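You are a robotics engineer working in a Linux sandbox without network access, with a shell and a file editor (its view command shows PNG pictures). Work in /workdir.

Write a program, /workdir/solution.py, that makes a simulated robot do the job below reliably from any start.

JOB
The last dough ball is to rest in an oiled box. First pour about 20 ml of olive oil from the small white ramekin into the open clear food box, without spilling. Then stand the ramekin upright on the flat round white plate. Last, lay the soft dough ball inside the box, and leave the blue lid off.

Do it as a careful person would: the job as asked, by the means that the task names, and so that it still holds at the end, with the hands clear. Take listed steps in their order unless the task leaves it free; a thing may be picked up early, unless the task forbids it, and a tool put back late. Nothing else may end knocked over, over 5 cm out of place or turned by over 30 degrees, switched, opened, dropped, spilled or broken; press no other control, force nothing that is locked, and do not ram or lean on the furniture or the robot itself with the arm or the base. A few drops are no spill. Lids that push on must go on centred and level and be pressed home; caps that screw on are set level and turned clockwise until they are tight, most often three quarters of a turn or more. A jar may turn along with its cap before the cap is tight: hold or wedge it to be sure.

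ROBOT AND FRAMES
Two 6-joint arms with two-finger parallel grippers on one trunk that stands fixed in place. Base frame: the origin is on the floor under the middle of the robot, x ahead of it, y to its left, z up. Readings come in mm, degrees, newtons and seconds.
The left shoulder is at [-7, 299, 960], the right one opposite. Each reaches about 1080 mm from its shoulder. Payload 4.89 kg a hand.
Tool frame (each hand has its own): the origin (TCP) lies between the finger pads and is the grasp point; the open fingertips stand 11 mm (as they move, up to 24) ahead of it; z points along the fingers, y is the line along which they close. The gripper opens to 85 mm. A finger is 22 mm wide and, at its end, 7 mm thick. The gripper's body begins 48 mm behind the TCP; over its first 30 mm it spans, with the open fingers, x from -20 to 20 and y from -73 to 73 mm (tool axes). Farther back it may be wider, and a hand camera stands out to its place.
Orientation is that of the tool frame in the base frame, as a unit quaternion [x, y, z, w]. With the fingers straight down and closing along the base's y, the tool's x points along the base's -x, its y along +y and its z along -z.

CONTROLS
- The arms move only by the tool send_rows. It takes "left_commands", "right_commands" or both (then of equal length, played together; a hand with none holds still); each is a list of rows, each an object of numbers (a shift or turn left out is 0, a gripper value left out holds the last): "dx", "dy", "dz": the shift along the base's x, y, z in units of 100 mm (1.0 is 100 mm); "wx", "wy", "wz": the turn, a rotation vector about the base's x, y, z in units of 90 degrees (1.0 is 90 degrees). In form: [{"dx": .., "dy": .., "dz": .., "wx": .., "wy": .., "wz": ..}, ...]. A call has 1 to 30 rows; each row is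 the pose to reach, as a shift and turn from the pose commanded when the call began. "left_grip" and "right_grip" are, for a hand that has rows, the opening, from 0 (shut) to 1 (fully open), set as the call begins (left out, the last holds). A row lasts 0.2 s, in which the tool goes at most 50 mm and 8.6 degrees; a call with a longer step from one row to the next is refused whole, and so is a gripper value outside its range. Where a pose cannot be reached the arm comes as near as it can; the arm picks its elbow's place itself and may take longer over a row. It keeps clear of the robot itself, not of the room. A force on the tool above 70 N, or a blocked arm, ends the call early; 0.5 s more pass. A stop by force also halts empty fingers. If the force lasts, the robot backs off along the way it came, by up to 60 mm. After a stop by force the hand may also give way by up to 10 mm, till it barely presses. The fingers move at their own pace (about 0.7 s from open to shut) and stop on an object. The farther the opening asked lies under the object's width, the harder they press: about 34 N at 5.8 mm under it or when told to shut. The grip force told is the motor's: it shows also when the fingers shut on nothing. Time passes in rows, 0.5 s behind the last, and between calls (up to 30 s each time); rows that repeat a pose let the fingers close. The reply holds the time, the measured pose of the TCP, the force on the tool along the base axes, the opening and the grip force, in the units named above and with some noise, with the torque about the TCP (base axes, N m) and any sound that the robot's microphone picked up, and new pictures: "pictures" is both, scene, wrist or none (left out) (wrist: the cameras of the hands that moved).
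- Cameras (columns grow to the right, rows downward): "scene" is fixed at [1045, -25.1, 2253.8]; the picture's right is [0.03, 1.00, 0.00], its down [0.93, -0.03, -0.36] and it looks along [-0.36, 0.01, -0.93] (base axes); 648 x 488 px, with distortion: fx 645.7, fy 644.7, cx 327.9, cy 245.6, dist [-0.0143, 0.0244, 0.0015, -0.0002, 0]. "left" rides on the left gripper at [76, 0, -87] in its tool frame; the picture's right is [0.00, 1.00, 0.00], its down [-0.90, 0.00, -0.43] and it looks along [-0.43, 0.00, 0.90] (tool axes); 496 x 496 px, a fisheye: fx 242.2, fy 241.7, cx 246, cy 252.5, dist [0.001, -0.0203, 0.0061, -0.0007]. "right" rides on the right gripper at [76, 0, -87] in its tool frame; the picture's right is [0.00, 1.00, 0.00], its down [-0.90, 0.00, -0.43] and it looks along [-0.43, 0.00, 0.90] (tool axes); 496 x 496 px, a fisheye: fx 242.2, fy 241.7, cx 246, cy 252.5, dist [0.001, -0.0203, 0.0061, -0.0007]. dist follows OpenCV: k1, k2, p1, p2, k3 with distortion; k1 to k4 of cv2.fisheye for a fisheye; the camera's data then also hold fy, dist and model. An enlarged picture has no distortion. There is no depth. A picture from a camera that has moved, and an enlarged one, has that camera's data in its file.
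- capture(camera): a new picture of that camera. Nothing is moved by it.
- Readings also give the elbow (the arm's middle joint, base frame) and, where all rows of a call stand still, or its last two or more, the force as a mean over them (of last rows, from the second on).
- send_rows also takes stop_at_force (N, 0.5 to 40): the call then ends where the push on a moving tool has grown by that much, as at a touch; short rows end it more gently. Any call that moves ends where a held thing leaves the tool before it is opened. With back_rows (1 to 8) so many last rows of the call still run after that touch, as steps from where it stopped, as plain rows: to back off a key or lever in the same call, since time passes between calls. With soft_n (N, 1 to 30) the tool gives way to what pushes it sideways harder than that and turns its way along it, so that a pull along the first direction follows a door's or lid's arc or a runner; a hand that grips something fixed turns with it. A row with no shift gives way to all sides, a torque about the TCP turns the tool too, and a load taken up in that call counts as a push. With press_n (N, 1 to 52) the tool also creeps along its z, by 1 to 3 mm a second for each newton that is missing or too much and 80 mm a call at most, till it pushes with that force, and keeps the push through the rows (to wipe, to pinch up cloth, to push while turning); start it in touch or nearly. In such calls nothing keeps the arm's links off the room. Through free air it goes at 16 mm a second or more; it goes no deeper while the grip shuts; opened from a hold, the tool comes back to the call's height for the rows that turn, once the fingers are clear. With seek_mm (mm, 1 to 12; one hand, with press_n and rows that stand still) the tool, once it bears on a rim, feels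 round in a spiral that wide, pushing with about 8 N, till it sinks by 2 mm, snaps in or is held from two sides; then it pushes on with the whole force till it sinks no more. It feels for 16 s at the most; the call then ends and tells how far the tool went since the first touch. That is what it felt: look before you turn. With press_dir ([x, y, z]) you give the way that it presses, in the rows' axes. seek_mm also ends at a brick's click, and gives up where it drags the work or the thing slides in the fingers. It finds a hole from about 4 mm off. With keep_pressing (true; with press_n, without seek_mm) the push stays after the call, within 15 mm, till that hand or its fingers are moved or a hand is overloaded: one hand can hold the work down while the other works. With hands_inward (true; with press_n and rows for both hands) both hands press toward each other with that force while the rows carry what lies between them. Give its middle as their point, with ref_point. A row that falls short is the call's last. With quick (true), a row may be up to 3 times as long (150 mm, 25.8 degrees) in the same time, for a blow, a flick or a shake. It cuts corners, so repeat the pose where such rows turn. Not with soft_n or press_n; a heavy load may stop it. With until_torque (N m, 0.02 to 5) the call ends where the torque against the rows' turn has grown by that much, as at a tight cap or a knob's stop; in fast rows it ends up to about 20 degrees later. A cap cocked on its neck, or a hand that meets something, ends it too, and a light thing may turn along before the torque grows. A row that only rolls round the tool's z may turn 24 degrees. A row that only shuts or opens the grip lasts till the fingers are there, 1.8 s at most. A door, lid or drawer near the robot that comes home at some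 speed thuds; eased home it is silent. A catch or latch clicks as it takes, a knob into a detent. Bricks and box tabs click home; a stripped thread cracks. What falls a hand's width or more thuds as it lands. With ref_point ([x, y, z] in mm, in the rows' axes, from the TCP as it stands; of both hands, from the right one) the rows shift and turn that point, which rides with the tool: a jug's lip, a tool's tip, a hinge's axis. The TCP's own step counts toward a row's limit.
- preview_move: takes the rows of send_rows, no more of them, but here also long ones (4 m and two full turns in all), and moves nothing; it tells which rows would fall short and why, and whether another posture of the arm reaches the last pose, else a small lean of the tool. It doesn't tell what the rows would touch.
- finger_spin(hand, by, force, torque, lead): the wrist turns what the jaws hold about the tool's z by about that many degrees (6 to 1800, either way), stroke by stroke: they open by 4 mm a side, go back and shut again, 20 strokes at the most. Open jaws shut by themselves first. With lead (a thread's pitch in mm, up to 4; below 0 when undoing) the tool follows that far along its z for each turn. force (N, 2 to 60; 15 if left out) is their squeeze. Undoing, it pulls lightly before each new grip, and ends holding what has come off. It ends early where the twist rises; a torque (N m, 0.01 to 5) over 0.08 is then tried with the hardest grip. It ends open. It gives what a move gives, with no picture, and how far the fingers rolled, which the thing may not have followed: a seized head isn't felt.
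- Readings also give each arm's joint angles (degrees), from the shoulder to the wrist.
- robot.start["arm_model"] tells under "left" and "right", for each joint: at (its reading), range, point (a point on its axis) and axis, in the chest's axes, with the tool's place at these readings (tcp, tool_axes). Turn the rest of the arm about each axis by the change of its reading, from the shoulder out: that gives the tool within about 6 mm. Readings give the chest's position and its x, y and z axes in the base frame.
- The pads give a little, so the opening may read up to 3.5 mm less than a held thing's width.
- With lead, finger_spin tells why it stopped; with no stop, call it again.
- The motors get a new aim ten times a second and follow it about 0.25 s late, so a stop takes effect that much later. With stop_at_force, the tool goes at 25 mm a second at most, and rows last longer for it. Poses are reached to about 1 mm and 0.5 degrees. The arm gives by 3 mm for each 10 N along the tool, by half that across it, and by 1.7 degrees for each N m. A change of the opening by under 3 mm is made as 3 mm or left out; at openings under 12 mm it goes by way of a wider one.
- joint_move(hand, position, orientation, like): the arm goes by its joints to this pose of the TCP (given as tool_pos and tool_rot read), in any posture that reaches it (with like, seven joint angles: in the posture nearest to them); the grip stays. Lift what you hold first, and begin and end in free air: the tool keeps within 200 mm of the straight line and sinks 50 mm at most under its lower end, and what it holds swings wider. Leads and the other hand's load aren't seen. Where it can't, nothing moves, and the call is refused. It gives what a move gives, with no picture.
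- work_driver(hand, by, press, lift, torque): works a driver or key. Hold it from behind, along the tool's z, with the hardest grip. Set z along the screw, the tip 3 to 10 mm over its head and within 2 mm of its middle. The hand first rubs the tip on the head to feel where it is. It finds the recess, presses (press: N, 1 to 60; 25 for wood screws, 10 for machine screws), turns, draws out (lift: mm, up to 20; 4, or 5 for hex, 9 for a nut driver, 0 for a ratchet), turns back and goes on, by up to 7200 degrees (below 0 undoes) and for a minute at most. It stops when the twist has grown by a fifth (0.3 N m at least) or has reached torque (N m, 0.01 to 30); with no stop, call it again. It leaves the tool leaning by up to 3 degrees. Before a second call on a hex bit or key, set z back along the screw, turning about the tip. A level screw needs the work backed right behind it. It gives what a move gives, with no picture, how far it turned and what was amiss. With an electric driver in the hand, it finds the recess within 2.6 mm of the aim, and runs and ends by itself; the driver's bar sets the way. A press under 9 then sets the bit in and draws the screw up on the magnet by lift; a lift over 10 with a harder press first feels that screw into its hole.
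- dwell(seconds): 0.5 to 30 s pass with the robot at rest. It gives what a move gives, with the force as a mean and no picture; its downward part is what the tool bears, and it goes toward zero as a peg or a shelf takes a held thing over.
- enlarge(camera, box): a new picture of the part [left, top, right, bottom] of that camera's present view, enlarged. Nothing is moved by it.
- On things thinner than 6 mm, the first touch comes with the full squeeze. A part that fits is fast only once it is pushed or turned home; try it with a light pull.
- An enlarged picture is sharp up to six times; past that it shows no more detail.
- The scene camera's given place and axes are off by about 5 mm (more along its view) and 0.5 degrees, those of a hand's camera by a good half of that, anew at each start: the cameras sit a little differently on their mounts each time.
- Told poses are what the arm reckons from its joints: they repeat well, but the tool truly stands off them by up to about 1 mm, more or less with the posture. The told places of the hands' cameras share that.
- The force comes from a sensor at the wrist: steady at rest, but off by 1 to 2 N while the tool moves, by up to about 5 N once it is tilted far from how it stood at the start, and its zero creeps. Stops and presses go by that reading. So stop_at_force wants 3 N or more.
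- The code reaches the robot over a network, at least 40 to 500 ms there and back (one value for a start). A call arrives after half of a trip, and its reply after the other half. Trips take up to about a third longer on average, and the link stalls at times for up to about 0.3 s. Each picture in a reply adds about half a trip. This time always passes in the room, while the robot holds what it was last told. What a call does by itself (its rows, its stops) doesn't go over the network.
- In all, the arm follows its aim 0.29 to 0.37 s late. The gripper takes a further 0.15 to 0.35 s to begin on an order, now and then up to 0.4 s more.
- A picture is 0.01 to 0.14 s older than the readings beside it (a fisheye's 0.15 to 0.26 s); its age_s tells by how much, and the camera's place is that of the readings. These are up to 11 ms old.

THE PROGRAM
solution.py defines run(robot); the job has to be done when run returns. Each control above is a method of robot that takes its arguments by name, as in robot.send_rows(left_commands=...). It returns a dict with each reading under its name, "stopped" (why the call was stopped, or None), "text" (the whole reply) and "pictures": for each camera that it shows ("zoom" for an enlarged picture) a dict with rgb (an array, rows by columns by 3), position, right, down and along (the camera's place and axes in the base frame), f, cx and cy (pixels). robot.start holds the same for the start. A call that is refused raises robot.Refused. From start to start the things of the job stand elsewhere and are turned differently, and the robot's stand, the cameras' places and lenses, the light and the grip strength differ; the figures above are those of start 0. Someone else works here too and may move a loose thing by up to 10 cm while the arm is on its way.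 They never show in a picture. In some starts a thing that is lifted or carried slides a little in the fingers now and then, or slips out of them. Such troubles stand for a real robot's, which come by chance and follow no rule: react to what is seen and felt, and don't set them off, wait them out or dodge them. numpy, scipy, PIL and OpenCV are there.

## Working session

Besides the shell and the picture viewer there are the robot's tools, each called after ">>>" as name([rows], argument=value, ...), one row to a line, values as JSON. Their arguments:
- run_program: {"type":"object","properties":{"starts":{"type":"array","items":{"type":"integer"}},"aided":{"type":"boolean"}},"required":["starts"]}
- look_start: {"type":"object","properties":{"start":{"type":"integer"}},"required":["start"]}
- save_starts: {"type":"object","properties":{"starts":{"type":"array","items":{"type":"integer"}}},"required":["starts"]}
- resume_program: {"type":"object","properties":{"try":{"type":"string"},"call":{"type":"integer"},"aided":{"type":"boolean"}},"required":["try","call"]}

Start 0 reads:
time_s: 0.0
left_tool_pos: [377.5, 91.3, 1304.0]
left_tool_rot: [0.0, 1.0, 0.0, 0.0]
left_wrist_force: [0.0, 0.0, 0.0]
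left_moment: [0.0, 0.0, 0.0]
left_gripper_width: 85.2
left_grasp_force: 0.0
left_joint angles: [28.9, -2.7, 0.0, 68.4, 65.6, 90.0, 29.0]
left_elbow: [39.2, 423.9, 1385.1]
right_tool_pos: [392.9, -266.0, 1296.9]
right_tool_rot: [0.001, 1.0, 0.001, 0.0]
right_wrist_force: [0.0, 0.0, 0.0]
right_moment: [0.0, 0.0, 0.0]
right_gripper_width: 85.2
right_grasp_force: 0.0
right_joint angles: [3.4, -15.4, 0.0, 79.8, 64.5, 89.9, 3.5]
right_elbow: [-53.1, -420.0, 1370.0]
chest position: [-0.0, -0.0, 960.0]
chest axes: [[1.0, -0.0002, 0.0], [0.0002, 1.0, 0.0], [0.0, 0.0, 1.0]]
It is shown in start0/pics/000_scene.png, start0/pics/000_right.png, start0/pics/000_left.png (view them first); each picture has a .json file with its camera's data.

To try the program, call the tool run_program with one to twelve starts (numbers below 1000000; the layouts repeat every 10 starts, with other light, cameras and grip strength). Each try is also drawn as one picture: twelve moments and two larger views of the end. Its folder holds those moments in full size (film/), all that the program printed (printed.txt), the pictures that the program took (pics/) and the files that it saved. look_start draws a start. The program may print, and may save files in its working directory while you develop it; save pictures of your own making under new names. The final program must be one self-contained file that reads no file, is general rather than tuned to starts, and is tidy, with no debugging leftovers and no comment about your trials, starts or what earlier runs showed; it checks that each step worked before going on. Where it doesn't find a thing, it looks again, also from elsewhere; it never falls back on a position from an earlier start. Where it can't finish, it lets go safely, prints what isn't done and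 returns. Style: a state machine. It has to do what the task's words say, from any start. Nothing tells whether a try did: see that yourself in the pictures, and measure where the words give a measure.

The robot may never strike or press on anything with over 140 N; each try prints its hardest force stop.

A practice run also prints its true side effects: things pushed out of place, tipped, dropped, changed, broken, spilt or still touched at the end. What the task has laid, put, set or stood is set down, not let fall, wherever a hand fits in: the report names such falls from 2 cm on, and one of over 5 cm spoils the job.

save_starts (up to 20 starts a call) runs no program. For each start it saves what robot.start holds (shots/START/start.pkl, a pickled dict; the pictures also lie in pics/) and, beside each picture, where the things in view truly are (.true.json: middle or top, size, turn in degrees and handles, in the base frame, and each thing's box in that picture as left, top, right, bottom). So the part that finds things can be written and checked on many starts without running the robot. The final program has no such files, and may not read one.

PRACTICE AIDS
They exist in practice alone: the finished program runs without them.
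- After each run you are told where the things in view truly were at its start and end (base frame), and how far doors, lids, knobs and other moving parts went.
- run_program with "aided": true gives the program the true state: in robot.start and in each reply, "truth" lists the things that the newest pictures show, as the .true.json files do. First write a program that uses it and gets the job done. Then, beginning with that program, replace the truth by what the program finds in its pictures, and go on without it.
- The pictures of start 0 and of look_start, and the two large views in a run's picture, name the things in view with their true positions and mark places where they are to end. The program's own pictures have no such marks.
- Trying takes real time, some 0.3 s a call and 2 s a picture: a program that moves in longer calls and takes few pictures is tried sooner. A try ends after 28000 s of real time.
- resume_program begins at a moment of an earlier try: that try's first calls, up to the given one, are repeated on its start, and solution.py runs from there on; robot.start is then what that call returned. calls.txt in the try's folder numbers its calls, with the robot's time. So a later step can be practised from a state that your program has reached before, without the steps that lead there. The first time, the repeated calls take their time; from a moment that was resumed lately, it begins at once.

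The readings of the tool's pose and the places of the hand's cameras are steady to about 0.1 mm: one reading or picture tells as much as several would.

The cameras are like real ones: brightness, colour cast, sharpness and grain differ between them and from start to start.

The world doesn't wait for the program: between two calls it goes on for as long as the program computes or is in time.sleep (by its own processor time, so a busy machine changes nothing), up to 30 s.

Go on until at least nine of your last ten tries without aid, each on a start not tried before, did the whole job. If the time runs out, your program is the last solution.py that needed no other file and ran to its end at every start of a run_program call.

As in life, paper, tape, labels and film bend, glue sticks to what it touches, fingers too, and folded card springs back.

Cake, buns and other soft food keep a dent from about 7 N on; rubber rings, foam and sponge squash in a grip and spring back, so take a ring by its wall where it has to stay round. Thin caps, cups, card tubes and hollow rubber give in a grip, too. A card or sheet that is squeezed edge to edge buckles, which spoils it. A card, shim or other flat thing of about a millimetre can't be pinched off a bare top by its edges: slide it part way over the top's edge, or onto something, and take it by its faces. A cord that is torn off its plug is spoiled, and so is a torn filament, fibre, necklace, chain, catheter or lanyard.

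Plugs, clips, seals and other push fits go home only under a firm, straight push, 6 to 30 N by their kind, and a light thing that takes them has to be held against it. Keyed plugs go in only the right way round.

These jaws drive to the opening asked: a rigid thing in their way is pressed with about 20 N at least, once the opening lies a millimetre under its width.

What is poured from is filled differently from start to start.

```bash
cd /workdir; ls -laR . | head -50; cat start0/pics/*.json; nproc; free -g; python3 -c "import numpy, scipy, cv2, PIL; print(numpy.__version__, scipy.__version__, cv2.__version__, PIL.__version__)"; python3 --version
```

```text
.:
total 16
drwxr-xr-x  4 agent agent 4096 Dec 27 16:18 .
drwxr-xr-x 22 root  root  4096 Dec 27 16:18 ..
drwxr-xr-x  2 agent agent 4096 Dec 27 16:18 pics
drwxr-xr-x  3 agent agent 4096 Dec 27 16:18 start0

./pics:
total 8
drwxr-xr-x 2 agent agent 4096 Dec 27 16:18 .
drwxr-xr-x 4 agent agent 4096 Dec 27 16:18 ..

./start0:
total 12
drwxr-xr-x 3 agent agent 4096 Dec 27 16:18 .
drwxr-xr-x 4 agent agent 4096 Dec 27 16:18 ..
drwxr-xr-x 2 agent agent 4096 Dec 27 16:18 pics

./start0/pics:
total 1008
drwxr-xr-x 2 agent agent   4096 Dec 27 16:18 .
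drwxr-xr-x 3 agent agent   4096 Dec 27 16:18 ..
-rw-r--r-- 1 agent agent    270 Jan  1  1970 000_left.json
-rw-r--r-- 1 agent agent 304891 Jan  1  1970 000_left.png
-rw-r--r-- 1 agent agent    272 Jan  1  1970 000_right.json
-rw-r--r-- 1 agent agent 317506 Jan  1  1970 000_right.png
-rw-r--r-- 1 agent agent    274 Jan  1  1970 000_scene.json
-rw-r--r-- 1 agent agent 384418 Jan  1  1970 000_scene.png
{"position": [300.6, 91.0, 1390.8], "right": [-0.0004, 1.0, -0.0003], "down": [0.9029, 0.0006, 0.4298], "along": [0.4298, -0.0001, -0.9029], "f": 242.2, "cx": 246.0, "cy": 252.5, "fy": 241.7, "dist": [0.001, -0.0203, 0.0061, -0.0007], "model": "fisheye", "age_s": 0.211}{"position": [315.8, -265.5, 1382.9], "right": [0.0014, 1.0, -0.0002], "down": [0.9024, -0.0012, 0.4308], "along": [0.4308, -0.0008, -0.9024], "f": 242.2, "cx": 246.0, "cy": 252.5, "fy": 241.7, "dist": [0.001, -0.0203, 0.0061, -0.0007], "model": "fisheye", "age_s": 0.248}{"position": [1045.0, -25.1, 2253.8], "right": [0.0329, 0.9995, 0.0], "down": [0.934, -0.0307, -0.3559], "along": [-0.3557, 0.0117, -0.9345], "f": 645.7, "cx": 327.9, "cy": 245.6, "fy": 644.7, "dist": [-0.0143, 0.0244, 0.0015, -0.0002, 0], "model": "radial", "age_s": 0.101}2
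               total        used        free      shared  buff/cache   available
Mem:               3           0           3           0           0           3
Swap:              0           0           0
2.3.5 1.16.1 4.12.0 12.3.0
Python 3.13.15
```

View /workdir/start0/pics/000_scene.png

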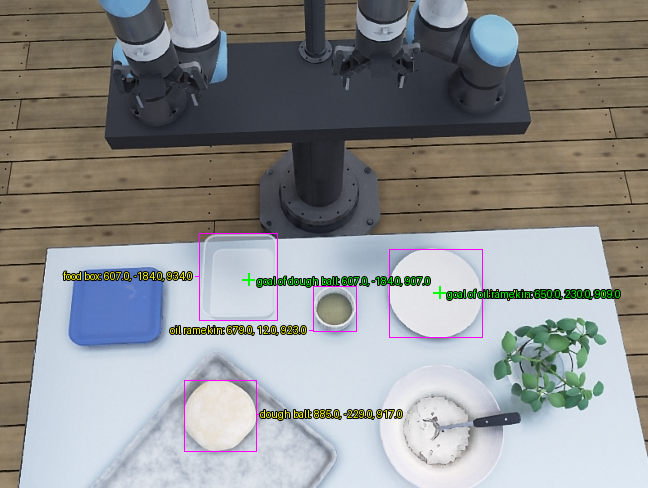

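View /workdir/start0/pics/000_left.png

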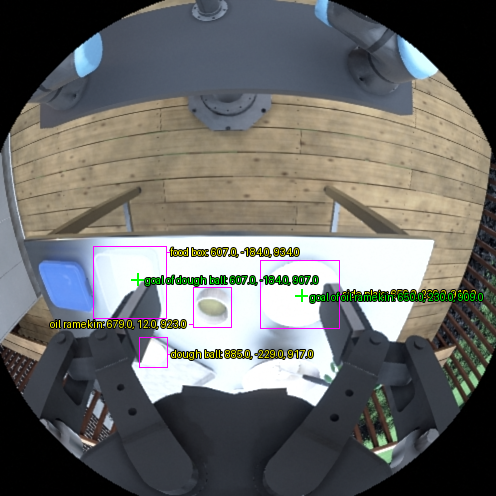

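View /workdir/start0/pics/000_right.png

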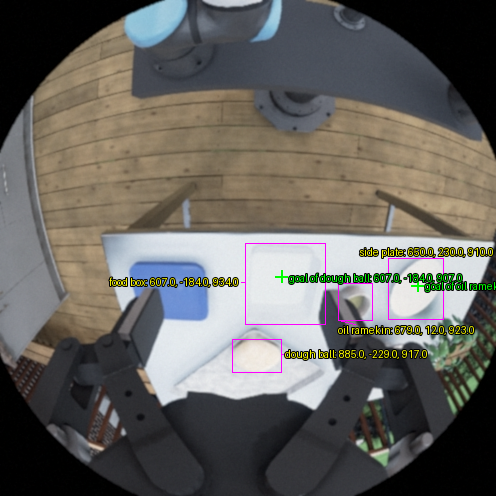

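>>> save_starts(starts=[0,1,2,3,4,5,6,7,8,9,10,11,12,13,14,15,16,17,18,19])

```text
shots/0: start.pkl, pics/000_scene.true.json, pics/000_right.true.json, pics/000_left.true.json
shots/1: start.pkl, pics/000_scene.true.json, pics/000_right.true.json, pics/000_left.true.json
shots/2: start.pkl, pics/000_scene.true.json, pics/000_right.true.json, pics/000_left.true.json
shots/3: start.pkl, pics/000_scene.true.json, pics/000_right.true.json, pics/000_left.true.json
shots/4: start.pkl, pics/000_scene.true.json, pics/000_right.true.json, pics/000_left.true.json
shots/5: start.pkl, pics/000_scene.true.json, pics/000_right.true.json, pics/000_left.true.json
shots/6: start.pkl, pics/000_scene.true.json, pics/000_right.true.json, pics/000_left.true.json
shots/7: start.pkl, pics/000_scene.true.json, pics/000_right.true.json, pics/000_left.true.json
shots/8: start.pkl, pics/000_scene.true.json, pics/000_right.true.json, pics/000_left.true.json
shots/9: start.pkl, pics/000_scene.true.json, pics/000_right.true.json, pics/000_left.true.json
shots/10: start.pkl, pics/000_scene.true.json, pics/000_right.true.json, pics/000_left.true.json
shots/11: start.pkl, pics/000_scene.true.json, pics/000_right.true.json, pics/000_left.true.json
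shots/12: start.pkl, pics/000_scene.true.json, pics/000_right.true.json, pics/000_left.true.json
shots/13: start.pkl, pics/000_scene.true.json, pics/000_right.true.json, pics/000_left.true.json
shots/14: start.pkl, pics/000_scene.true.json, pics/000_right.true.json, pics/000_left.true.json
shots/15: start.pkl, pics/000_scene.true.json, pics/000_right.true.json, pics/000_left.true.json
shots/16: start.pkl, pics/000_scene.true.json, pics/000_right.true.json, pics/000_left.true.json
shots/17: start.pkl, pics/000_scene.true.json, pics/000_right.true.json, pics/000_left.true.json
shots/18: start.pkl, pics/000_scene.true.json, pics/000_right.true.json, pics/000_left.true.json
shots/19: start.pkl, pics/000_scene.true.json, pics/000_right.true.json, pics/000_left.true.json
```

```bash
cd /workdir; ls -R shots/0; cat shots/0/pics/000_scene.true.json; echo; python3 -c "
import pickle
d=pickle.load(open('shots/0/start.pkl','rb'))
for k,v in d.items():
    if k=='pictures':
        for c,p in v.items(): print(c,{a:(b if a!='rgb' else b.shape) for a,b in p.items()})
    else: print(k, repr(v))
"
mkdir -p work; python3 -c "
from PIL import Image
for g in range(4):
    W=Image.new('RGB',(648*2,488*3))
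    for i in range(5):
        W.paste(Image.open(f'shots/{g*5+i}/pics/000_scene.png'),((i%2)*648,(i//2)*488))
    W.save(f'work/m{g}.png')
"
```

```text
shots/0:
pics
start.pkl

shots/0/pics:
000_left.json
000_left.png
000_left.true.json
000_right.json
000_right.png
000_right.true.json
000_scene.json
000_scene.png
000_scene.true.json
{"time_s": 0.0, "things": [{"name": "oil ramekin", "centre": [679.0, 12.0, 923.0], "size": [90.0, 88.0, 46.0], "yaw": 70.0, "tilt": 0, "foot_top_z": [900.0, 946.0], "box": [313, 286, 356, 331]}, {"name": "food box", "centre": [607.0, -184.0, 934.0], "size": [182.0, 157.0, 68.0], "yaw": -2.0, "tilt": 0, "foot_top_z": [900.0, 968.0], "box": [199, 233, 277, 320]}, {"name": "side plate", "centre": [650.0, 230.0, 910.0], "size": [200.0, 197.0, 20.0], "yaw": -90.0, "tilt": 0, "foot_top_z": [900.0, 920.0], "box": [389, 249, 482, 337]}, {"name": "dough ball", "centre": [885.0, -229.0, 917.0], "corners": [[953.0, -244.0, 911.0], [888.0, -157.0, 911.0], [819.0, -255.0, 911.0], [869.0, -299.0, 911.0]], "top_z": 938.0, "box": [184, 380, 256, 451]}]}
stopped None
text 'time_s: 0.0\nleft_tool_pos: [377.5, 91.3, 1304.0]\nleft_tool_rot: [0.0, 1.0, 0.0, 0.0]\nleft_wrist_force: [0.0, 0.0, 0.0]\nleft_moment: [0.0, 0.0, 0.0]\nleft_gripper_width: 85.2\nleft_grasp_force: 0.0\nleft_joint angles: [28.9, -2.7, 0.0, 68.4, 65.6, 90.0, 29.0]\nleft_elbow: [39.2, 423.9, 1385.1]\nright_tool_pos: [392.9, -266.0, 1296.9]\nright_tool_rot: [0.001, 1.0, 0.001, 0.0]\nright_wrist_force: [0.0, 0.0, 0.0]\nright_moment: [0.0, 0.0, 0.0]\nright_gripper_width: 85.2\nright_grasp_force: 0.0\nright_joint angles: [3.4, -15.4, 0.0, 79.8, 64.5, 89.9, 3.5]\nright_elbow: [-53.1, -420.0, 1370.0]\nchest position: [-0.0, -0.0, 960.0]\nchest axes: [[1.0, -0.0002, 0.0], [0.0002, 1.0, 0.0], [0.0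, 0.0, 1.0]]'
time_s 0.0
left_tool_pos [377.5, 91.3, 1304.0]
left_tool_rot [0.0, 1.0, 0.0, 0.0]
left_wrist_force [0.0, 0.0, 0.0]
left_moment [0.0, 0.0, 0.0]
left_gripper_width 85.2
left_grasp_force 0.0
left_joint angles [28.9, -2.7, 0.0, 68.4, 65.6, 90.0, 29.0]
left_elbow [39.2, 423.9, 1385.1]
right_tool_pos [392.9, -266.0, 1296.9]
right_tool_rot [0.001, 1.0, 0.001, 0.0]
right_wrist_force [0.0, 0.0, 0.0]
right_moment [0.0, 0.0, 0.0]
right_gripper_width 85.2
right_grasp_force 0.0
right_joint angles [3.4, -15.4, 0.0, 79.8, 64.5, 89.9, 3.5]
right_elbow [-53.1, -420.0, 1370.0]
chest position [-0.0, -0.0, 960.0]
chest axes [[1.0, -0.0002, 0.0], [0.0002, 1.0, 0.0], [0.0, 0.0, 1.0]]
scene {'position': array([1045. ,  -25.1, 2253.8]), 'right': array([0.0329, 0.9995, 0.    ]), 'down': array([ 0.934 , -0.0307, -0.3559]), 'along': array([-0.3557,  0.0117, -0.9345]), 'f': 645.7, 'cx': 327.9, 'cy': 245.6, 'fy': 644.7, 'dist': array([-0.0143,  0.0244,  0.0015, -0.0002,  0.    ]), 'model': 'radial', 'age_s': 0.101, 'rgb': (488, 648, 3)}
right {'position': array([ 315.8, -265.5, 1382.9]), 'right': array([ 1.4e-03,  1.0e+00, -2.0e-04]), 'down': array([ 0.9024, -0.0012,  0.4308]), 'along': array([ 4.308e-01, -8.000e-04, -9.024e-01]), 'f': 242.2, 'cx': 246.0, 'cy': 252.5, 'fy': 241.7, 'dist': array([ 0.001 , -0.0203,  0.0061, -0.0007]), 'model': 'fisheye', 'age_s': 0.248, 'rgb': (496, 496, 3)}
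left {'position': array([ 300.6,   91. , 1390.8]), 'right': array([-4.e-04,  1.e+00, -3.e-04]), 'down': array([9.029e-01, 6.000e-04, 4.298e-01]), 'along': array([ 4.298e-01, -1.000e-04, -9.029e-01]), 'f': 242.2, 'cx': 246.0, 'cy': 252.5, 'fy': 241.7, 'dist': array([ 0.001 , -0.0203,  0.0061, -0.0007]), 'model': 'fisheye', 'age_s': 0.211, 'rgb': (496, 496, 3)}
arm_model {'left': {'at': [28.95, -2.72, 0.0, 68.36, 65.6, 90.01, 28.96], 'range': [[-170.0, 170.0], [-95.0, 112.0], [0.0, 0.0], [2.0, 164.0], [-66.0, 273.0], [-170.0, 170.0], [-175.0, 175.0]], 'point': [[60.0, 420.0, 0.0], [-6.8, 299.2, 0.0], [-6.8, 299.2, 0.0], [38.9, 423.6, 424.5], [351.4, 250.8, 586.2], [290.0, 139.7, 586.2], [377.4, 91.3, 486.1]], 'axis': [[0.0, 0.0, -1.0], [0.484, 0.8751, 0.0], [0.0, 0.0, 0.0], [0.484, 0.8751, 0.0], [-0.484, -0.8751, 0.0], [0.8751, -0.484, -0.0007], [0.0005, -0.0005, 1.0]], 'slides': [False, False, False, False, False, False, False], 'tcp': [377.4, 91.4, 344.1], 'tool_axes': [[-1.0, -0.0002, 0.0005], [-0.0002, 1.0, 0.0005], [-0.0005, 0.0005, -1.0]]}, 'right': {'at': [3.36, -15.36, 0.0, 79.82, 64.5, 89.95, 3.45], 'range': [[-170.0, 170.0], [-95.0, 112.0], [0.0, 0.0], [2.0, 164.0], [-66.0, 273.0], [-170.0, 170.0], [-175.0, 175.0]], 'point': [[60.0, -420.0, 0.0], [51.9, -282.2, 0.0], [51.9, -282.2, 0.0], [-52.8, -419.6, 409.8], [300.3, -398.9, 578.8], [292.9, -272.1, 578.8], [392.7, -266.1, 478.9]], 'axis': [[0.0, 0.0, 1.0], [-0.0587, 0.9983, 0.0], [0.0, 0.0, 0.0], [-0.0587, 0.9983, 0.0], [0.0587, -0.9983, 0.0], [-0.9983, -0.0587, -0.0006], [0.0006, 0.001, -1.0]], 'slides': [False, False, False, False, False, False, False], 'tcp': [392.8, -266.0, 336.8], 'tool_axes': [[-1.0, 0.0016, -0.0006], [0.0016, 1.0, 0.001], [0.0006, 0.001, -1.0]]}}
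```

View /workdir/work/m0.png

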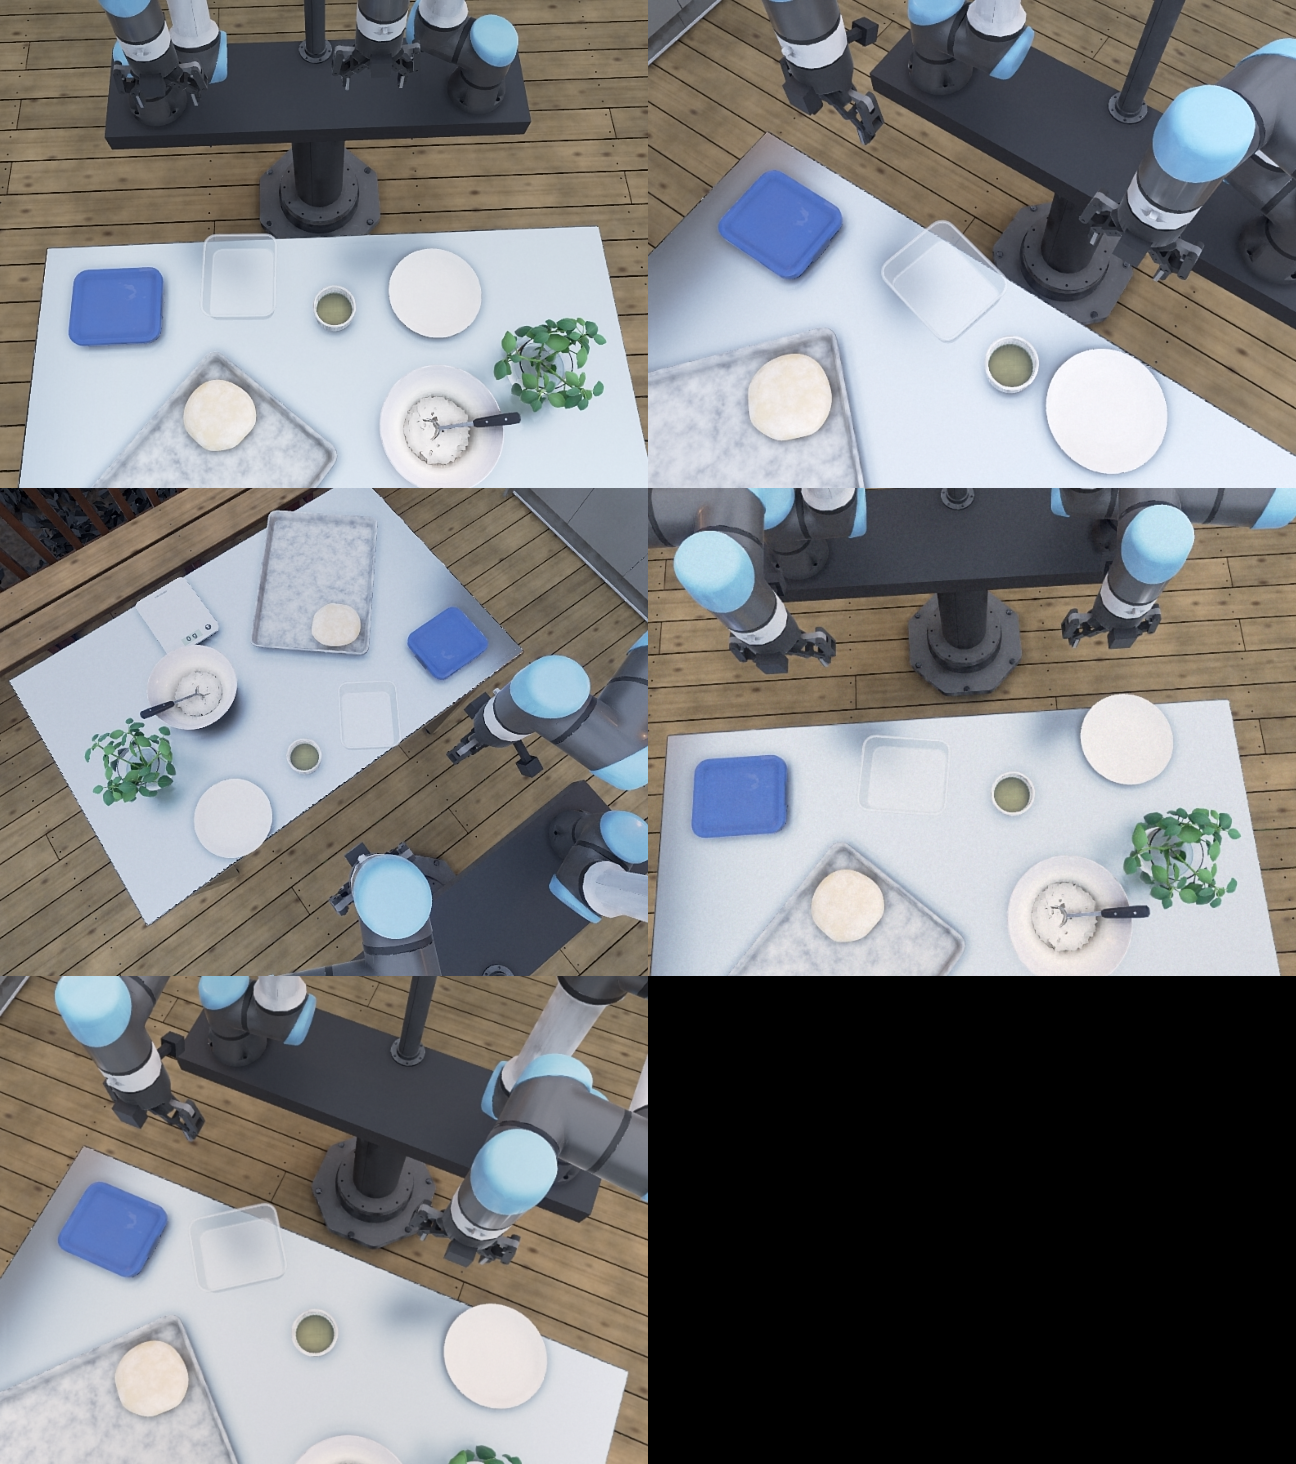

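View /workdir/work/m1.png

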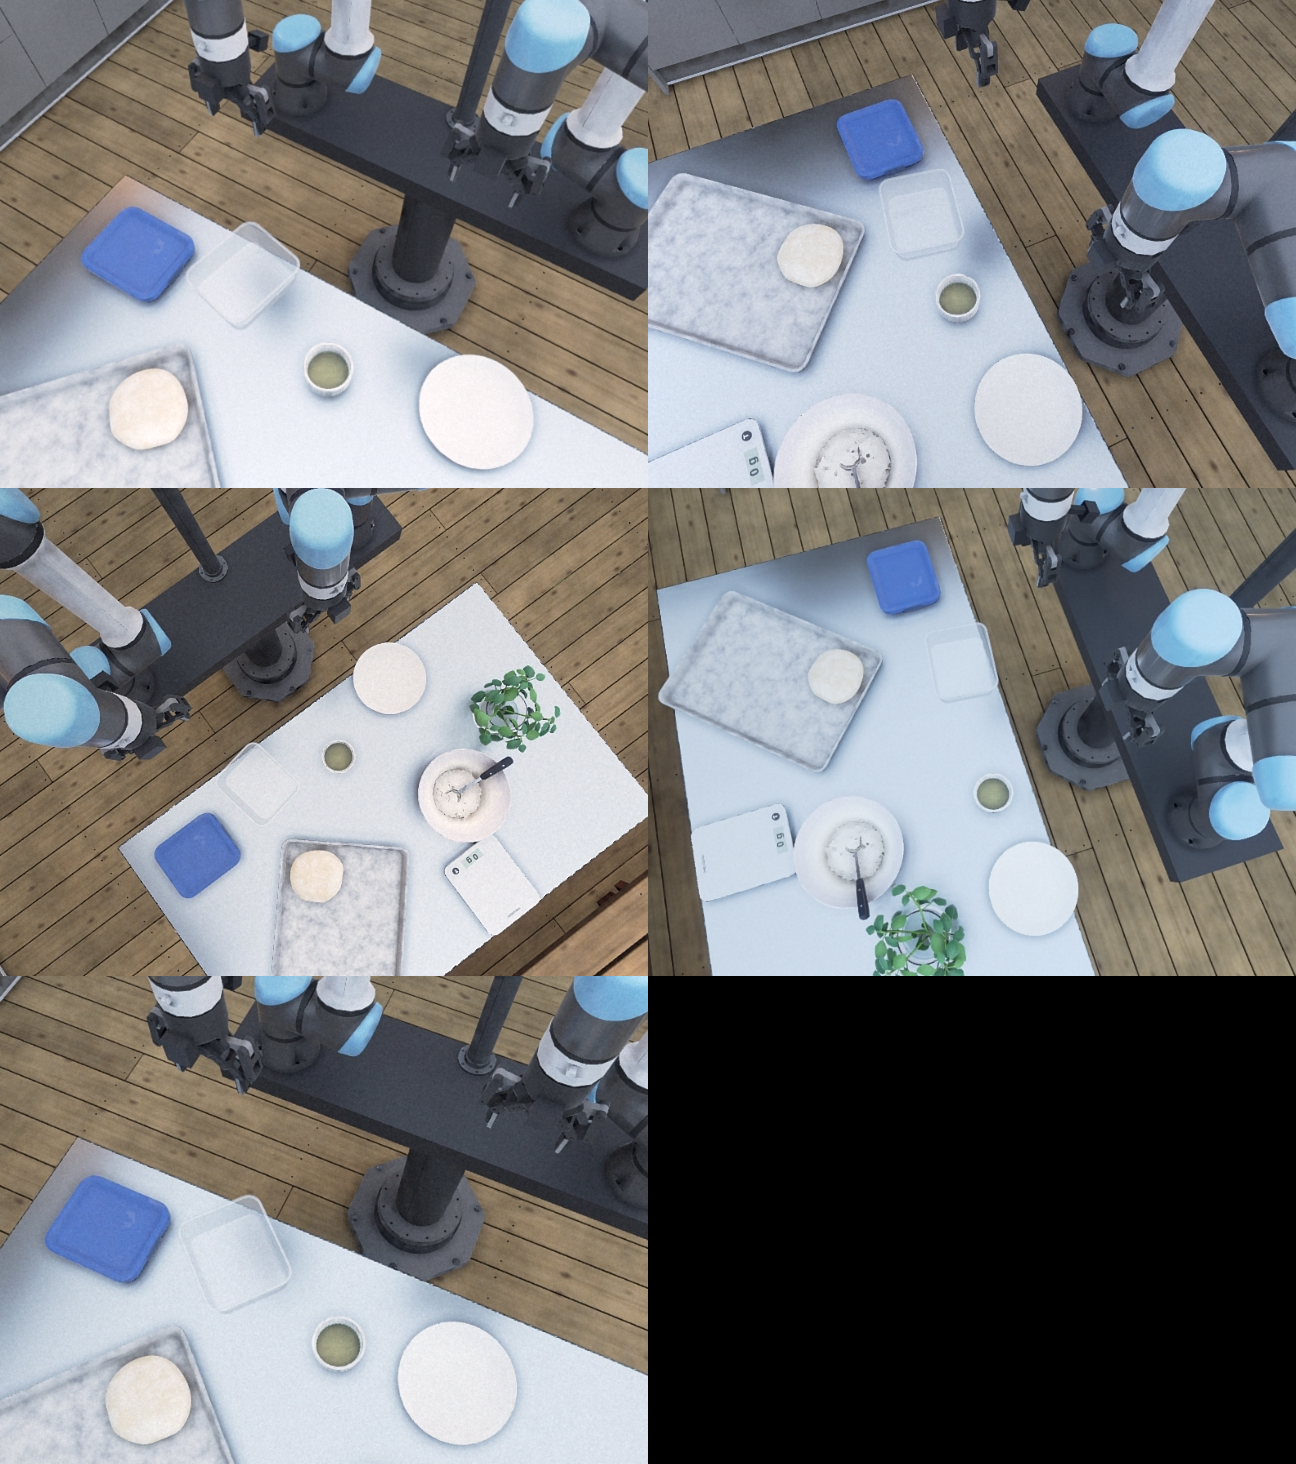

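```bash
cd /workdir; python3 -c "
import json,pickle
for s in range(20):
    t=json.load(open(f'shots/{s}/pics/000_scene.true.json'))
    d=pickle.load(open(f'shots/{s}/start.pkl','rb'))
    p=d['pictures']['scene']
    print(s,'cam',p['position'],p['f'],p['rgb'].shape,'L',d['left_tool_pos'],d['left_tool_rot'],'R',d['right_tool_pos'],d['right_tool_rot'], d['chest position'], d['pictures']['left']['f'], d['pictures']['left']['rgb'].shape)
    if s<11:
      for x in t['things']:
        print('    ',{k:v for k,v in x.items() if k not in('box','tilt')})
"
```

```text
0 cam [1045.   -25.1 2253.8] 645.7 (488, 648, 3) L [377.5, 91.3, 1304.0] [0.0, 1.0, 0.0, 0.0] R [392.9, -266.0, 1296.9] [0.001, 1.0, 0.001, 0.0] [-0.0, -0.0, 960.0] 242.2 (496, 496, 3)
     {'name': 'oil ramekin', 'centre': [679.0, 12.0, 923.0], 'size': [90.0, 88.0, 46.0], 'yaw': 70.0, 'foot_top_z': [900.0, 946.0]}
     {'name': 'food box', 'centre': [607.0, -184.0, 934.0], 'size': [182.0, 157.0, 68.0], 'yaw': -2.0, 'foot_top_z': [900.0, 968.0]}
     {'name': 'side plate', 'centre': [650.0, 230.0, 910.0], 'size': [200.0, 197.0, 20.0], 'yaw': -90.0, 'foot_top_z': [900.0, 920.0]}
     {'name': 'dough ball', 'centre': [885.0, -229.0, 917.0], 'corners': [[953.0, -244.0, 911.0], [888.0, -157.0, 911.0], [819.0, -255.0, 911.0], [869.0, -299.0, 911.0]], 'top_z': 938.0}
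1 cam [ 811.3  163.3 1931.2] 595.3 (488, 648, 3) L [443.6, 167.8, 1209.8] [0.0, 1.0, 0.0, 0.0] R [495.7, -261.0, 1228.8] [0.0, 1.0, 0.0, 0.0] [-0.2, 0.2, 960.0] 242.2 (496, 496, 3)
     {'name': 'oil ramekin', 'centre': [590.0, 100.0, 923.0], 'size': [90.0, 88.0, 46.0], 'yaw': -90.0, 'foot_top_z': [900.0, 946.0]}
     {'name': 'food box', 'centre': [535.0, -72.0, 934.0], 'size': [182.0, 157.0, 68.0], 'yaw': 76.0, 'foot_top_z': [900.0, 968.0]}
     {'name': 'side plate', 'centre': [563.0, 269.0, 910.0], 'size': [200.0, 197.0, 20.0], 'yaw': -83.0, 'foot_top_z': [900.0, 920.0]}
     {'name': 'dough ball', 'centre': [835.0, -179.0, 917.0], 'corners': [[903.0, -194.0, 911.0], [838.0, -107.0, 911.0], [769.0, -205.0, 911.0], [819.0, -249.0, 911.0]], 'top_z': 938.0}
     {'name': 'lid', 'centre': [600.0, -400.0, 918.0], 'size': [190.0, 165.0, 17.0], 'yaw': -90.0, 'foot_top_z': [910.0, 927.0]}
     {'name': 'basil sprig', 'centre': [762.0, 413.0, 997.0], 'size': [76.0, 95.0, 165.0], 'yaw': -111.0, 'foot_top_z': [898.0, 1095.0]}
2 cam [ 448.7  142.1 2000.8] 419.3 (488, 648, 3) L [368.6, 122.1, 1275.5] [0.0, 1.0, 0.0, 0.0] R [438.6, -180.2, 1251.3] [0.0, 1.0, 0.001, 0.001] [0.1, 0.0, 960.1] 242.2 (496, 496, 3)
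     {'name': 'oil ramekin', 'centre': [666.0, 70.0, 923.0], 'size': [90.0, 88.0, 46.0], 'yaw': -66.0, 'foot_top_z': [900.0, 946.0]}
     {'name': 'food box', 'centre': [653.0, -129.0, 934.0], 'size': [182.0, 157.0, 68.0], 'yaw': -33.0, 'foot_top_z': [900.0, 968.0]}
     {'name': 'side plate', 'centre': [645.0, 308.0, 910.0], 'size': [200.0, 197.0, 20.0], 'yaw': -90.0, 'foot_top_z': [900.0, 920.0]}
     {'name': 'dough ball', 'centre': [935.0, -229.0, 917.0], 'corners': [[1003.0, -244.0, 911.0], [938.0, -157.0, 911.0], [869.0, -255.0, 911.0], [919.0, -299.0, 911.0]], 'top_z': 938.0}
3 cam [ 860.   -19.5 2023.7] 527.2 (488, 648, 3) L [516.7, 218.3, 1204.7] [0.0, 1.0, 0.0, 0.0] R [528.6, -285.1, 1220.9] [0.0, 1.0, 0.0, -0.001] [-0.1, 0.0, 959.8] 242.2 (496, 496, 3)
     {'name': 'oil ramekin', 'centre': [736.0, 69.0, 923.0], 'size': [90.0, 88.0, 46.0], 'yaw': 163.0, 'foot_top_z': [900.0, 946.0]}
     {'name': 'food box', 'centre': [686.0, -149.0, 934.0], 'size': [182.0, 157.0, 68.0], 'yaw': 82.0, 'foot_top_z': [900.0, 968.0]}
     {'name': 'side plate', 'centre': [632.0, 326.0, 910.0], 'size': [200.0, 197.0, 20.0], 'yaw': 87.0, 'foot_top_z': [900.0, 920.0]}
     {'name': 'dough ball', 'centre': [935.0, -279.0, 917.0], 'corners': [[1003.0, -294.0, 911.0], [938.0, -207.0, 911.0], [869.0, -305.0, 911.0], [919.0, -349.0, 911.0]], 'top_z': 938.0}
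     {'name': 'basil sprig', 'centre': [820.0, 376.0, 989.0], 'size': [95.0, 62.0, 152.0], 'yaw': -85.0, 'foot_top_z': [904.0, 1074.0]}
     {'name': 'lid', 'centre': [700.0, -500.0, 918.0], 'size': [190.0, 165.0, 17.0], 'yaw': -90.0, 'foot_top_z': [910.0, 927.0]}
     {'name': 'basil sprig', 'centre': [862.0, 313.0, 997.0], 'size': [76.0, 95.0, 165.0], 'yaw': -111.0, 'foot_top_z': [898.0, 1095.0]}
     {'name': 'basil sprig', 'centre': [853.0, 404.0, 999.0], 'size': [110.0, 96.0, 165.0], 'yaw': -103.0, 'foot_top_z': [900.0, 1097.0]}
4 cam [ 781.1  150.3 2009.6] 544.9 (488, 648, 3) L [508.0, 235.6, 1232.5] [0.001, 1.0, 0.0, 0.0] R [501.8, -249.8, 1239.2] [0.0, 1.0, 0.0, 0.0] [0.1, -0.1, 959.9] 242.2 (496, 496, 3)
     {'name': 'oil ramekin', 'centre': [682.0, 78.0, 923.0], 'size': [90.0, 88.0, 46.0], 'yaw': 179.0, 'foot_top_z': [900.0, 946.0]}
     {'name': 'food box', 'centre': [591.0, -130.0, 934.0], 'size': [182.0, 157.0, 68.0], 'yaw': -54.0, 'foot_top_z': [900.0, 968.0]}
     {'name': 'side plate', 'centre': [580.0, 417.0, 910.0], 'size': [200.0, 197.0, 20.0], 'yaw': 174.0, 'foot_top_z': [900.0, 920.0]}
     {'name': 'dough ball', 'centre': [885.0, -179.0, 917.0], 'corners': [[953.0, -194.0, 911.0], [888.0, -107.0, 911.0], [819.0, -205.0, 911.0], [869.0, -249.0, 911.0]], 'top_z': 938.0}
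     {'name': 'lid', 'centre': [650.0, -400.0, 918.0], 'size': [190.0, 165.0, 17.0], 'yaw': -90.0, 'foot_top_z': [910.0, 927.0]}
     {'name': 'basil sprig', 'centre': [812.0, 413.0, 997.0], 'size': [76.0, 95.0, 165.0], 'yaw': -111.0, 'foot_top_z': [898.0, 1095.0]}
     {'name': 'basil sprig', 'centre': [770.0, 476.0, 989.0], 'size': [95.0, 62.0, 152.0], 'yaw': -85.0, 'foot_top_z': [904.0, 1074.0]}
5 cam [ 981.5  219.1 1912.7] 559.4 (488, 648, 3) L [443.6, 167.8, 1247.0] [-0.001, 1.0, -0.001, 0.001] R [506.2, -240.7, 1222.1] [0.0, 1.0, 0.0, 0.0] [-0.2, 0.1, 960.0] 242.2 (496, 496, 3)
     {'name': 'oil ramekin', 'centre': [715.0, 61.0, 923.0], 'size': [90.0, 88.0, 46.0], 'yaw': -57.0, 'foot_top_z': [900.0, 946.0]}
     {'name': 'food box', 'centre': [641.0, -173.0, 934.0], 'size': [182.0, 157.0, 68.0], 'yaw': 168.0, 'foot_top_z': [900.0, 968.0]}
     {'name': 'side plate', 'centre': [641.0, 320.0, 910.0], 'size': [200.0, 197.0, 20.0], 'yaw': 6.0, 'foot_top_z': [900.0, 920.0]}
     {'name': 'dough ball', 'centre': [935.0, -179.0, 917.0], 'corners': [[1003.0, -194.0, 911.0], [938.0, -107.0, 911.0], [869.0, -205.0, 911.0], [919.0, -249.0, 911.0]], 'top_z': 938.0}
     {'name': 'lid', 'centre': [700.0, -400.0, 918.0], 'size': [190.0, 165.0, 17.0], 'yaw': -90.0, 'foot_top_z': [910.0, 927.0]}
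6 cam [ 748.9  318.3 1906. ] 514.1 (488, 648, 3) L [451.3, 145.7, 1207.5] [0.0, 1.0, 0.0, 0.0] R [483.7, -282.7, 1244.3] [0.0, 1.0, 0.0, 0.0] [-0.2, -0.0, 960.0] 242.2 (496, 496, 3)
     {'name': 'oil ramekin', 'centre': [642.0, -6.0, 923.0], 'size': [90.0, 88.0, 46.0], 'yaw': 94.0, 'foot_top_z': [900.0, 946.0]}
     {'name': 'food box', 'centre': [639.0, -205.0, 934.0], 'size': [182.0, 157.0, 68.0], 'yaw': 79.0, 'foot_top_z': [900.0, 968.0]}
     {'name': 'side plate', 'centre': [607.0, 240.0, 910.0], 'size': [200.0, 197.0, 20.0], 'yaw': 89.0, 'foot_top_z': [900.0, 920.0]}
     {'name': 'dough ball', 'centre': [885.0, -229.0, 917.0], 'corners': [[953.0, -244.0, 911.0], [888.0, -157.0, 911.0], [819.0, -255.0, 911.0], [869.0, -299.0, 911.0]], 'top_z': 938.0}
     {'name': 'lid', 'centre': [650.0, -450.0, 918.0], 'size': [190.0, 165.0, 17.0], 'yaw': -90.0, 'foot_top_z': [910.0, 927.0]}
7 cam [ 606.2  -70.6 1986. ] 391.8 (488, 648, 3) L [376.9, 92.1, 1250.9] [0.0, 1.0, 0.0, 0.0] R [386.3, -274.9, 1287.3] [0.001, 1.0, 0.0, 0.001] [0.0, -0.1, 960.0] 242.2 (496, 496, 3)
     {'name': 'oil ramekin', 'centre': [615.0, -43.0, 923.0], 'size': [90.0, 88.0, 46.0], 'yaw': 78.0, 'foot_top_z': [900.0, 946.0]}
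     {'name': 'food box', 'centre': [547.0, -254.0, 934.0], 'size': [182.0, 157.0, 68.0], 'yaw': 10.0, 'foot_top_z': [900.0, 968.0]}
     {'name': 'side plate', 'centre': [527.0, 199.0, 910.0], 'size': [200.0, 197.0, 20.0], 'yaw': 96.0, 'foot_top_z': [900.0, 920.0]}
     {'name': 'dough ball', 'centre': [835.0, -279.0, 917.0], 'corners': [[903.0, -294.0, 911.0], [838.0, -207.0, 911.0], [769.0, -305.0, 911.0], [819.0, -349.0, 911.0]], 'top_z': 938.0}
8 cam [ 621.4  345.5 2035.2] 471.4 (488, 648, 3) L [335.7, 195.1, 1296.0] [0.0, 1.0, 0.0, 0.0] R [367.2, -125.7, 1263.1] [0.0, 1.0, 0.0, 0.0] [-0.1, -0.3, 960.0] 242.2 (496, 496, 3)
     {'name': 'oil ramekin', 'centre': [547.0, 222.0, 923.0], 'size': [90.0, 88.0, 46.0], 'yaw': -145.0, 'foot_top_z': [900.0, 946.0]}
     {'name': 'food box', 'centre': [527.0, -105.0, 934.0], 'size': [182.0, 157.0, 68.0], 'yaw': -96.0, 'foot_top_z': [900.0, 968.0]}
     {'name': 'side plate', 'centre': [524.0, 447.0, 910.0], 'size': [200.0, 197.0, 20.0], 'yaw': 93.0, 'foot_top_z': [900.0, 920.0]}
     {'name': 'dough ball', 'centre': [835.0, -179.0, 917.0], 'corners': [[903.0, -194.0, 911.0], [838.0, -107.0, 911.0], [769.0, -205.0, 911.0], [819.0, -249.0, 911.0]], 'top_z': 938.0}
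9 cam [ 849.4   24.3 1928.9] 583.0 (488, 648, 3) L [373.3, 105.5, 1257.5] [0.0, 1.0, 0.0, 0.001] R [465.7, -311.2, 1264.0] [0.0, 1.0, 0.0, 0.0] [-0.1, 0.1, 960.1] 242.2 (496, 496, 3)
     {'name': 'oil ramekin', 'centre': [676.0, -26.0, 923.0], 'size': [90.0, 88.0, 46.0], 'yaw': 159.0, 'foot_top_z': [900.0, 946.0]}
     {'name': 'food box', 'centre': [609.0, -253.0, 934.0], 'size': [182.0, 157.0, 68.0], 'yaw': 49.0, 'foot_top_z': [900.0, 968.0]}
     {'name': 'side plate', 'centre': [650.0, 180.0, 910.0], 'size': [200.0, 197.0, 20.0], 'yaw': -90.0, 'foot_top_z': [900.0, 920.0]}
     {'name': 'dough ball', 'centre': [885.0, -279.0, 917.0], 'corners': [[953.0, -294.0, 911.0], [888.0, -207.0, 911.0], [819.0, -305.0, 911.0], [869.0, -349.0, 911.0]], 'top_z': 938.0}
     {'name': 'lid', 'centre': [650.0, -500.0, 918.0], 'size': [190.0, 165.0, 17.0], 'yaw': -90.0, 'foot_top_z': [910.0, 927.0]}
10 cam [ 787.  -202.1 1932.6] 410.1 (488, 648, 3) L [372.1, 109.8, 1306.5] [0.001, 1.0, 0.0, -0.001] R [500.6, -251.2, 1215.8] [0.0, 1.0, 0.0, 0.0] [0.0, -0.0, 959.8] 242.2 (496, 496, 3)
     {'name': 'oil ramekin', 'centre': [679.0, 12.0, 923.0], 'size': [90.0, 88.0, 46.0], 'yaw': 70.0, 'foot_top_z': [900.0, 946.0]}
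     {'name': 'food box', 'centre': [607.0, -184.0, 934.0], 'size': [182.0, 157.0, 68.0], 'yaw': -2.0, 'foot_top_z': [900.0, 968.0]}
     {'name': 'side plate', 'centre': [650.0, 230.0, 910.0], 'size': [200.0, 197.0, 20.0], 'yaw': -90.0, 'foot_top_z': [900.0, 920.0]}
     {'name': 'dough ball', 'centre': [885.0, -229.0, 917.0], 'corners': [[953.0, -244.0, 911.0], [888.0, -157.0, 911.0], [819.0, -255.0, 911.0], [869.0, -299.0, 911.0]], 'top_z': 938.0}
     {'name': 'lid', 'centre': [650.0, -450.0, 918.0], 'size': [190.0, 165.0, 17.0], 'yaw': -90.0, 'foot_top_z': [910.0, 927.0]}
11 cam [ 682.9  -72.4 1970.5] 433.2 (488, 648, 3) L [369.8, 117.5, 1265.1] [0.0, 1.0, 0.0, 0.0] R [431.1, -196.4, 1240.4] [0.0, 1.0, 0.0, 0.0] [0.0, 0.0, 960.1] 242.2 (496, 496, 3)
12 cam [ 988.2  153.1 1957.4] 577.6 (488, 648, 3) L [374.8, 96.6, 1235.5] [0.001, 1.0, 0.0, -0.001] R [430.3, -199.5, 1268.7] [0.0, 1.0, 0.002, 0.0] [0.1, -0.2, 960.1] 242.2 (496, 496, 3)
13 cam [ 737.5  280.2 2034.3] 500.6 (488, 648, 3) L [374.0, 102.4, 1286.3] [0.001, 1.0, -0.001, 0.001] R [348.6, -170.4, 1294.0] [0.0, 1.0, 0.001, -0.001] [0.3, -0.0, 960.1] 242.2 (496, 496, 3)
14 cam [ 691.4   95.3 2021.5] 460.3 (488, 648, 3) L [529.0, 185.2, 1198.9] [0.0, 1.0, 0.0, 0.0] R [417.8, -223.8, 1250.3] [0.0, 1.0, 0.0, 0.0] [-0.1, 0.0, 960.1] 242.2 (496, 496, 3)
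15 cam [ 991.7   51.9 1920.4] 525.9 (488, 648, 3) L [518.7, 211.9, 1199.6] [0.0, 1.0, 0.0, 0.0] R [518.2, -213.4, 1199.1] [0.0, 1.0, 0.0, 0.0] [0.1, -0.0, 960.2] 242.2 (496, 496, 3)
16 cam [ 809.5  -12.9 1950. ] 523.1 (488, 648, 3) L [379.7, 80.3, 1297.5] [0.001, 1.0, 0.0, 0.0] R [406.1, -244.9, 1289.5] [0.0, 1.0, 0.001, 0.0] [0.2, -0.3, 959.8] 242.2 (496, 496, 3)
17 cam [ 8.6350e+02 -1.6000e+00  1.9337e+03] 564.2 (488, 648, 3) L [386.5, 35.4, 1223.0] [0.0, 1.0, 0.0, 0.0] R [456.5, -324.5, 1255.2] [0.0, 1.0, 0.0, 0.001] [-0.1, -0.2, 959.9] 242.2 (496, 496, 3)
18 cam [ 705.9  374.4 2019.3] 494.8 (488, 648, 3) L [338.6, 189.1, 1308.0] [0.0, 1.0, 0.0, 0.0] R [370.0, -117.9, 1280.5] [0.001, 1.0, 0.0, 0.0] [0.0, 0.1, 960.0] 242.2 (496, 496, 3)
19 cam [ 614.4  263.4 1903.6] 487.6 (488, 648, 3) L [376.5, 94.8, 1275.7] [0.0, 1.0, 0.0, 0.0] R [401.7, -251.3, 1279.9] [0.0, 1.0, 0.0, 0.002] [-0.1, 0.1, 960.0] 242.2 (496, 496, 3)
```

```bash
cd /workdir; cat > work/lib0.py <<'EOF'
import numpy as np, pickle, json
from scipy.spatial.transform import Rotation as Rot
from PIL import Image

DOWN = Rot.from_quat([0, 1, 0, 0])
def Rz(a): return Rot.from_euler('z', a, degrees=True)
def Ry(a): return Rot.from_euler('y', a, degrees=True)
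def Rx(a): return Rot.from_euler('x', a, degrees=True)

class Bot:
    def __init__(s, robot):
        s.r = robot; s.last = robot.start; s.n = 0
    def pose(s, h):
        return np.array(s.last[h + '_tool_pos'], float), Rot.from_quat(s.last[h + '_tool_rot'])
    def rows(s, h, p, R, step=45., turn=8., n=None):
        p0, R0 = s.pose(h)
        R = R0 if R is None else R
        d = np.array(p, float) - p0; w = (R * R0.inv()).as_rotvec(degrees=True)
        if n is None: n = int(max(1, np.ceil(np.linalg.norm(d) / step), np.ceil(np.linalg.norm(w) / turn)))
        return [dict(zip(('dx','dy','dz','wx','wy','wz'), map(float, np.r_[d / 100, w / 90] * (i + 1) / n))) for i in range(n)]
    def move(s, h, p, R=None, grip=None, step=45., turn=8., hold=0, **kw):
        if R is None: R = s.pose(h)[1]
        while True:
            rows = s.rows(h, p, R, step, turn)
            more = len(rows) + hold > 30
            rows = rows[:25] if more else rows + rows[-1:] * hold
            a = {h + '_commands': rows}
            if grip is not None: a[h + '_grip'] = grip / 85.
            s.last = s.r.send_rows(**a, **kw)
            if s.last['stopped']: print('STOP', s.last['stopped']); return s.last
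            if not more: return s.last
    def show(s, h, tag=''):
        l = s.last
        print(tag, 't', l['time_s'], l[h + '_tool_pos'], 'F', l[h + '_wrist_force'], 'M', l[h + '_moment'], 'w', l[h + '_gripper_width'], 'g', l[h + '_grasp_force'])
    def cap(s, cam, name):
        r = s.r.capture(camera=cam); p = r['pictures'][cam]
        pickle.dump(p, open(name + '.pkl', 'wb')); Image.fromarray(p['rgb']).save(name + '.png'); return p
    def zoom(s, cam, box, name):
        r = s.r.enlarge(camera=cam, box=[int(b) for b in box]); p = r['pictures']['zoom']
        pickle.dump(p, open(name + '.pkl', 'wb')); Image.fromarray(p['rgb']).save(name + '.png'); return p

def project(p, X):
    X = np.asarray(X, float) - p['position']
    x, y, z = X @ p['right'], X @ p['down'], X @ p['along']
    fy = p.get('fy', p['f']); k = p.get('dist')
    if p.get('model') == 'fisheye':
        r = np.hypot(x, y) + 1e-12; t = np.arctan2(r, z)
        td = t * (1 + k[0]*t**2 + k[1]*t**4 + k[2]*t**6 + k[3]*t**8)
        u, v = x / r * td, y / r * td
    else:
        u, v = x / z, y / z
        if k is not None:
            r2 = u*u + v*v; c = 1 + k[0]*r2 + k[1]*r2**2 + k[4]*r2**3
            u, v = u*c + 2*k[2]*u*v + k[3]*(r2 + 2*u*u), v*c + k[2]*(r2 + 2*v*v) + 2*k[3]*u*v
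    return np.stack([p['cx'] + p['f'] * u, p['cy'] + fy * v], -1)
def thing(truth, name):
    return [t for t in (truth['things'] if isinstance(truth, dict) else truth) if t['name'] == name][0]
EOF
cat work/lib0.py > solution.py; cat >> solution.py <<'EOF'

def run(robot):
    b = Bot(robot)
    print(robot.start['truth'])
    T = robot.start['truth']
    ram = np.array(thing(T, 'oil ramekin')['centre']); do = np.array(thing(T, 'dough ball')['centre']); bx = np.array(thing(T, 'food box')['centre'])
    sc = robot.start['pictures']['scene']
    for n, X, w in (('ram', ram, 40), ('dough', do, 55), ('box', bx, 70)):
        u, v = project(sc, X)
        p = b.zoom('scene', [u-w, v-w, u+w, v+w], 'z_' + n)
        print({k: (v if k != 'rgb' else v.shape) for k, v in p.items()})
    r = b.move('left', ram + [20, 0, 130], DOWN)
    print(r['text']); print(r.get('truth'))
    p = b.cap('left', 'l_top')
    u, v = project(p, ram); b.zoom('left', [u-70, v-70, u+70, v+70], 'l_top_z')
    r = b.move('right', do + [0, 0, 130], DOWN)
    p = b.cap('right', 'r_top')
    r = b.move('right', bx + [0, 0, 200], DOWN)
    p = b.cap('right', 'r_box')
    # side view of ramekin
    r = b.move('left', [420, 50, 1100], DOWN)
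    r = b.move('left', [520, 12, 1000], Ry(-60) * DOWN)
    b.show('left')
    p = b.cap('left', 'l_side')
    u, v = project(p, ram); b.zoom('left', [u-60, v-60, u+60, v+60], 'l_side_z')
    for i in range(4):
        r = robot.dwell(seconds=2); print(r['text'])
EOF
```

```text
(no output)
```

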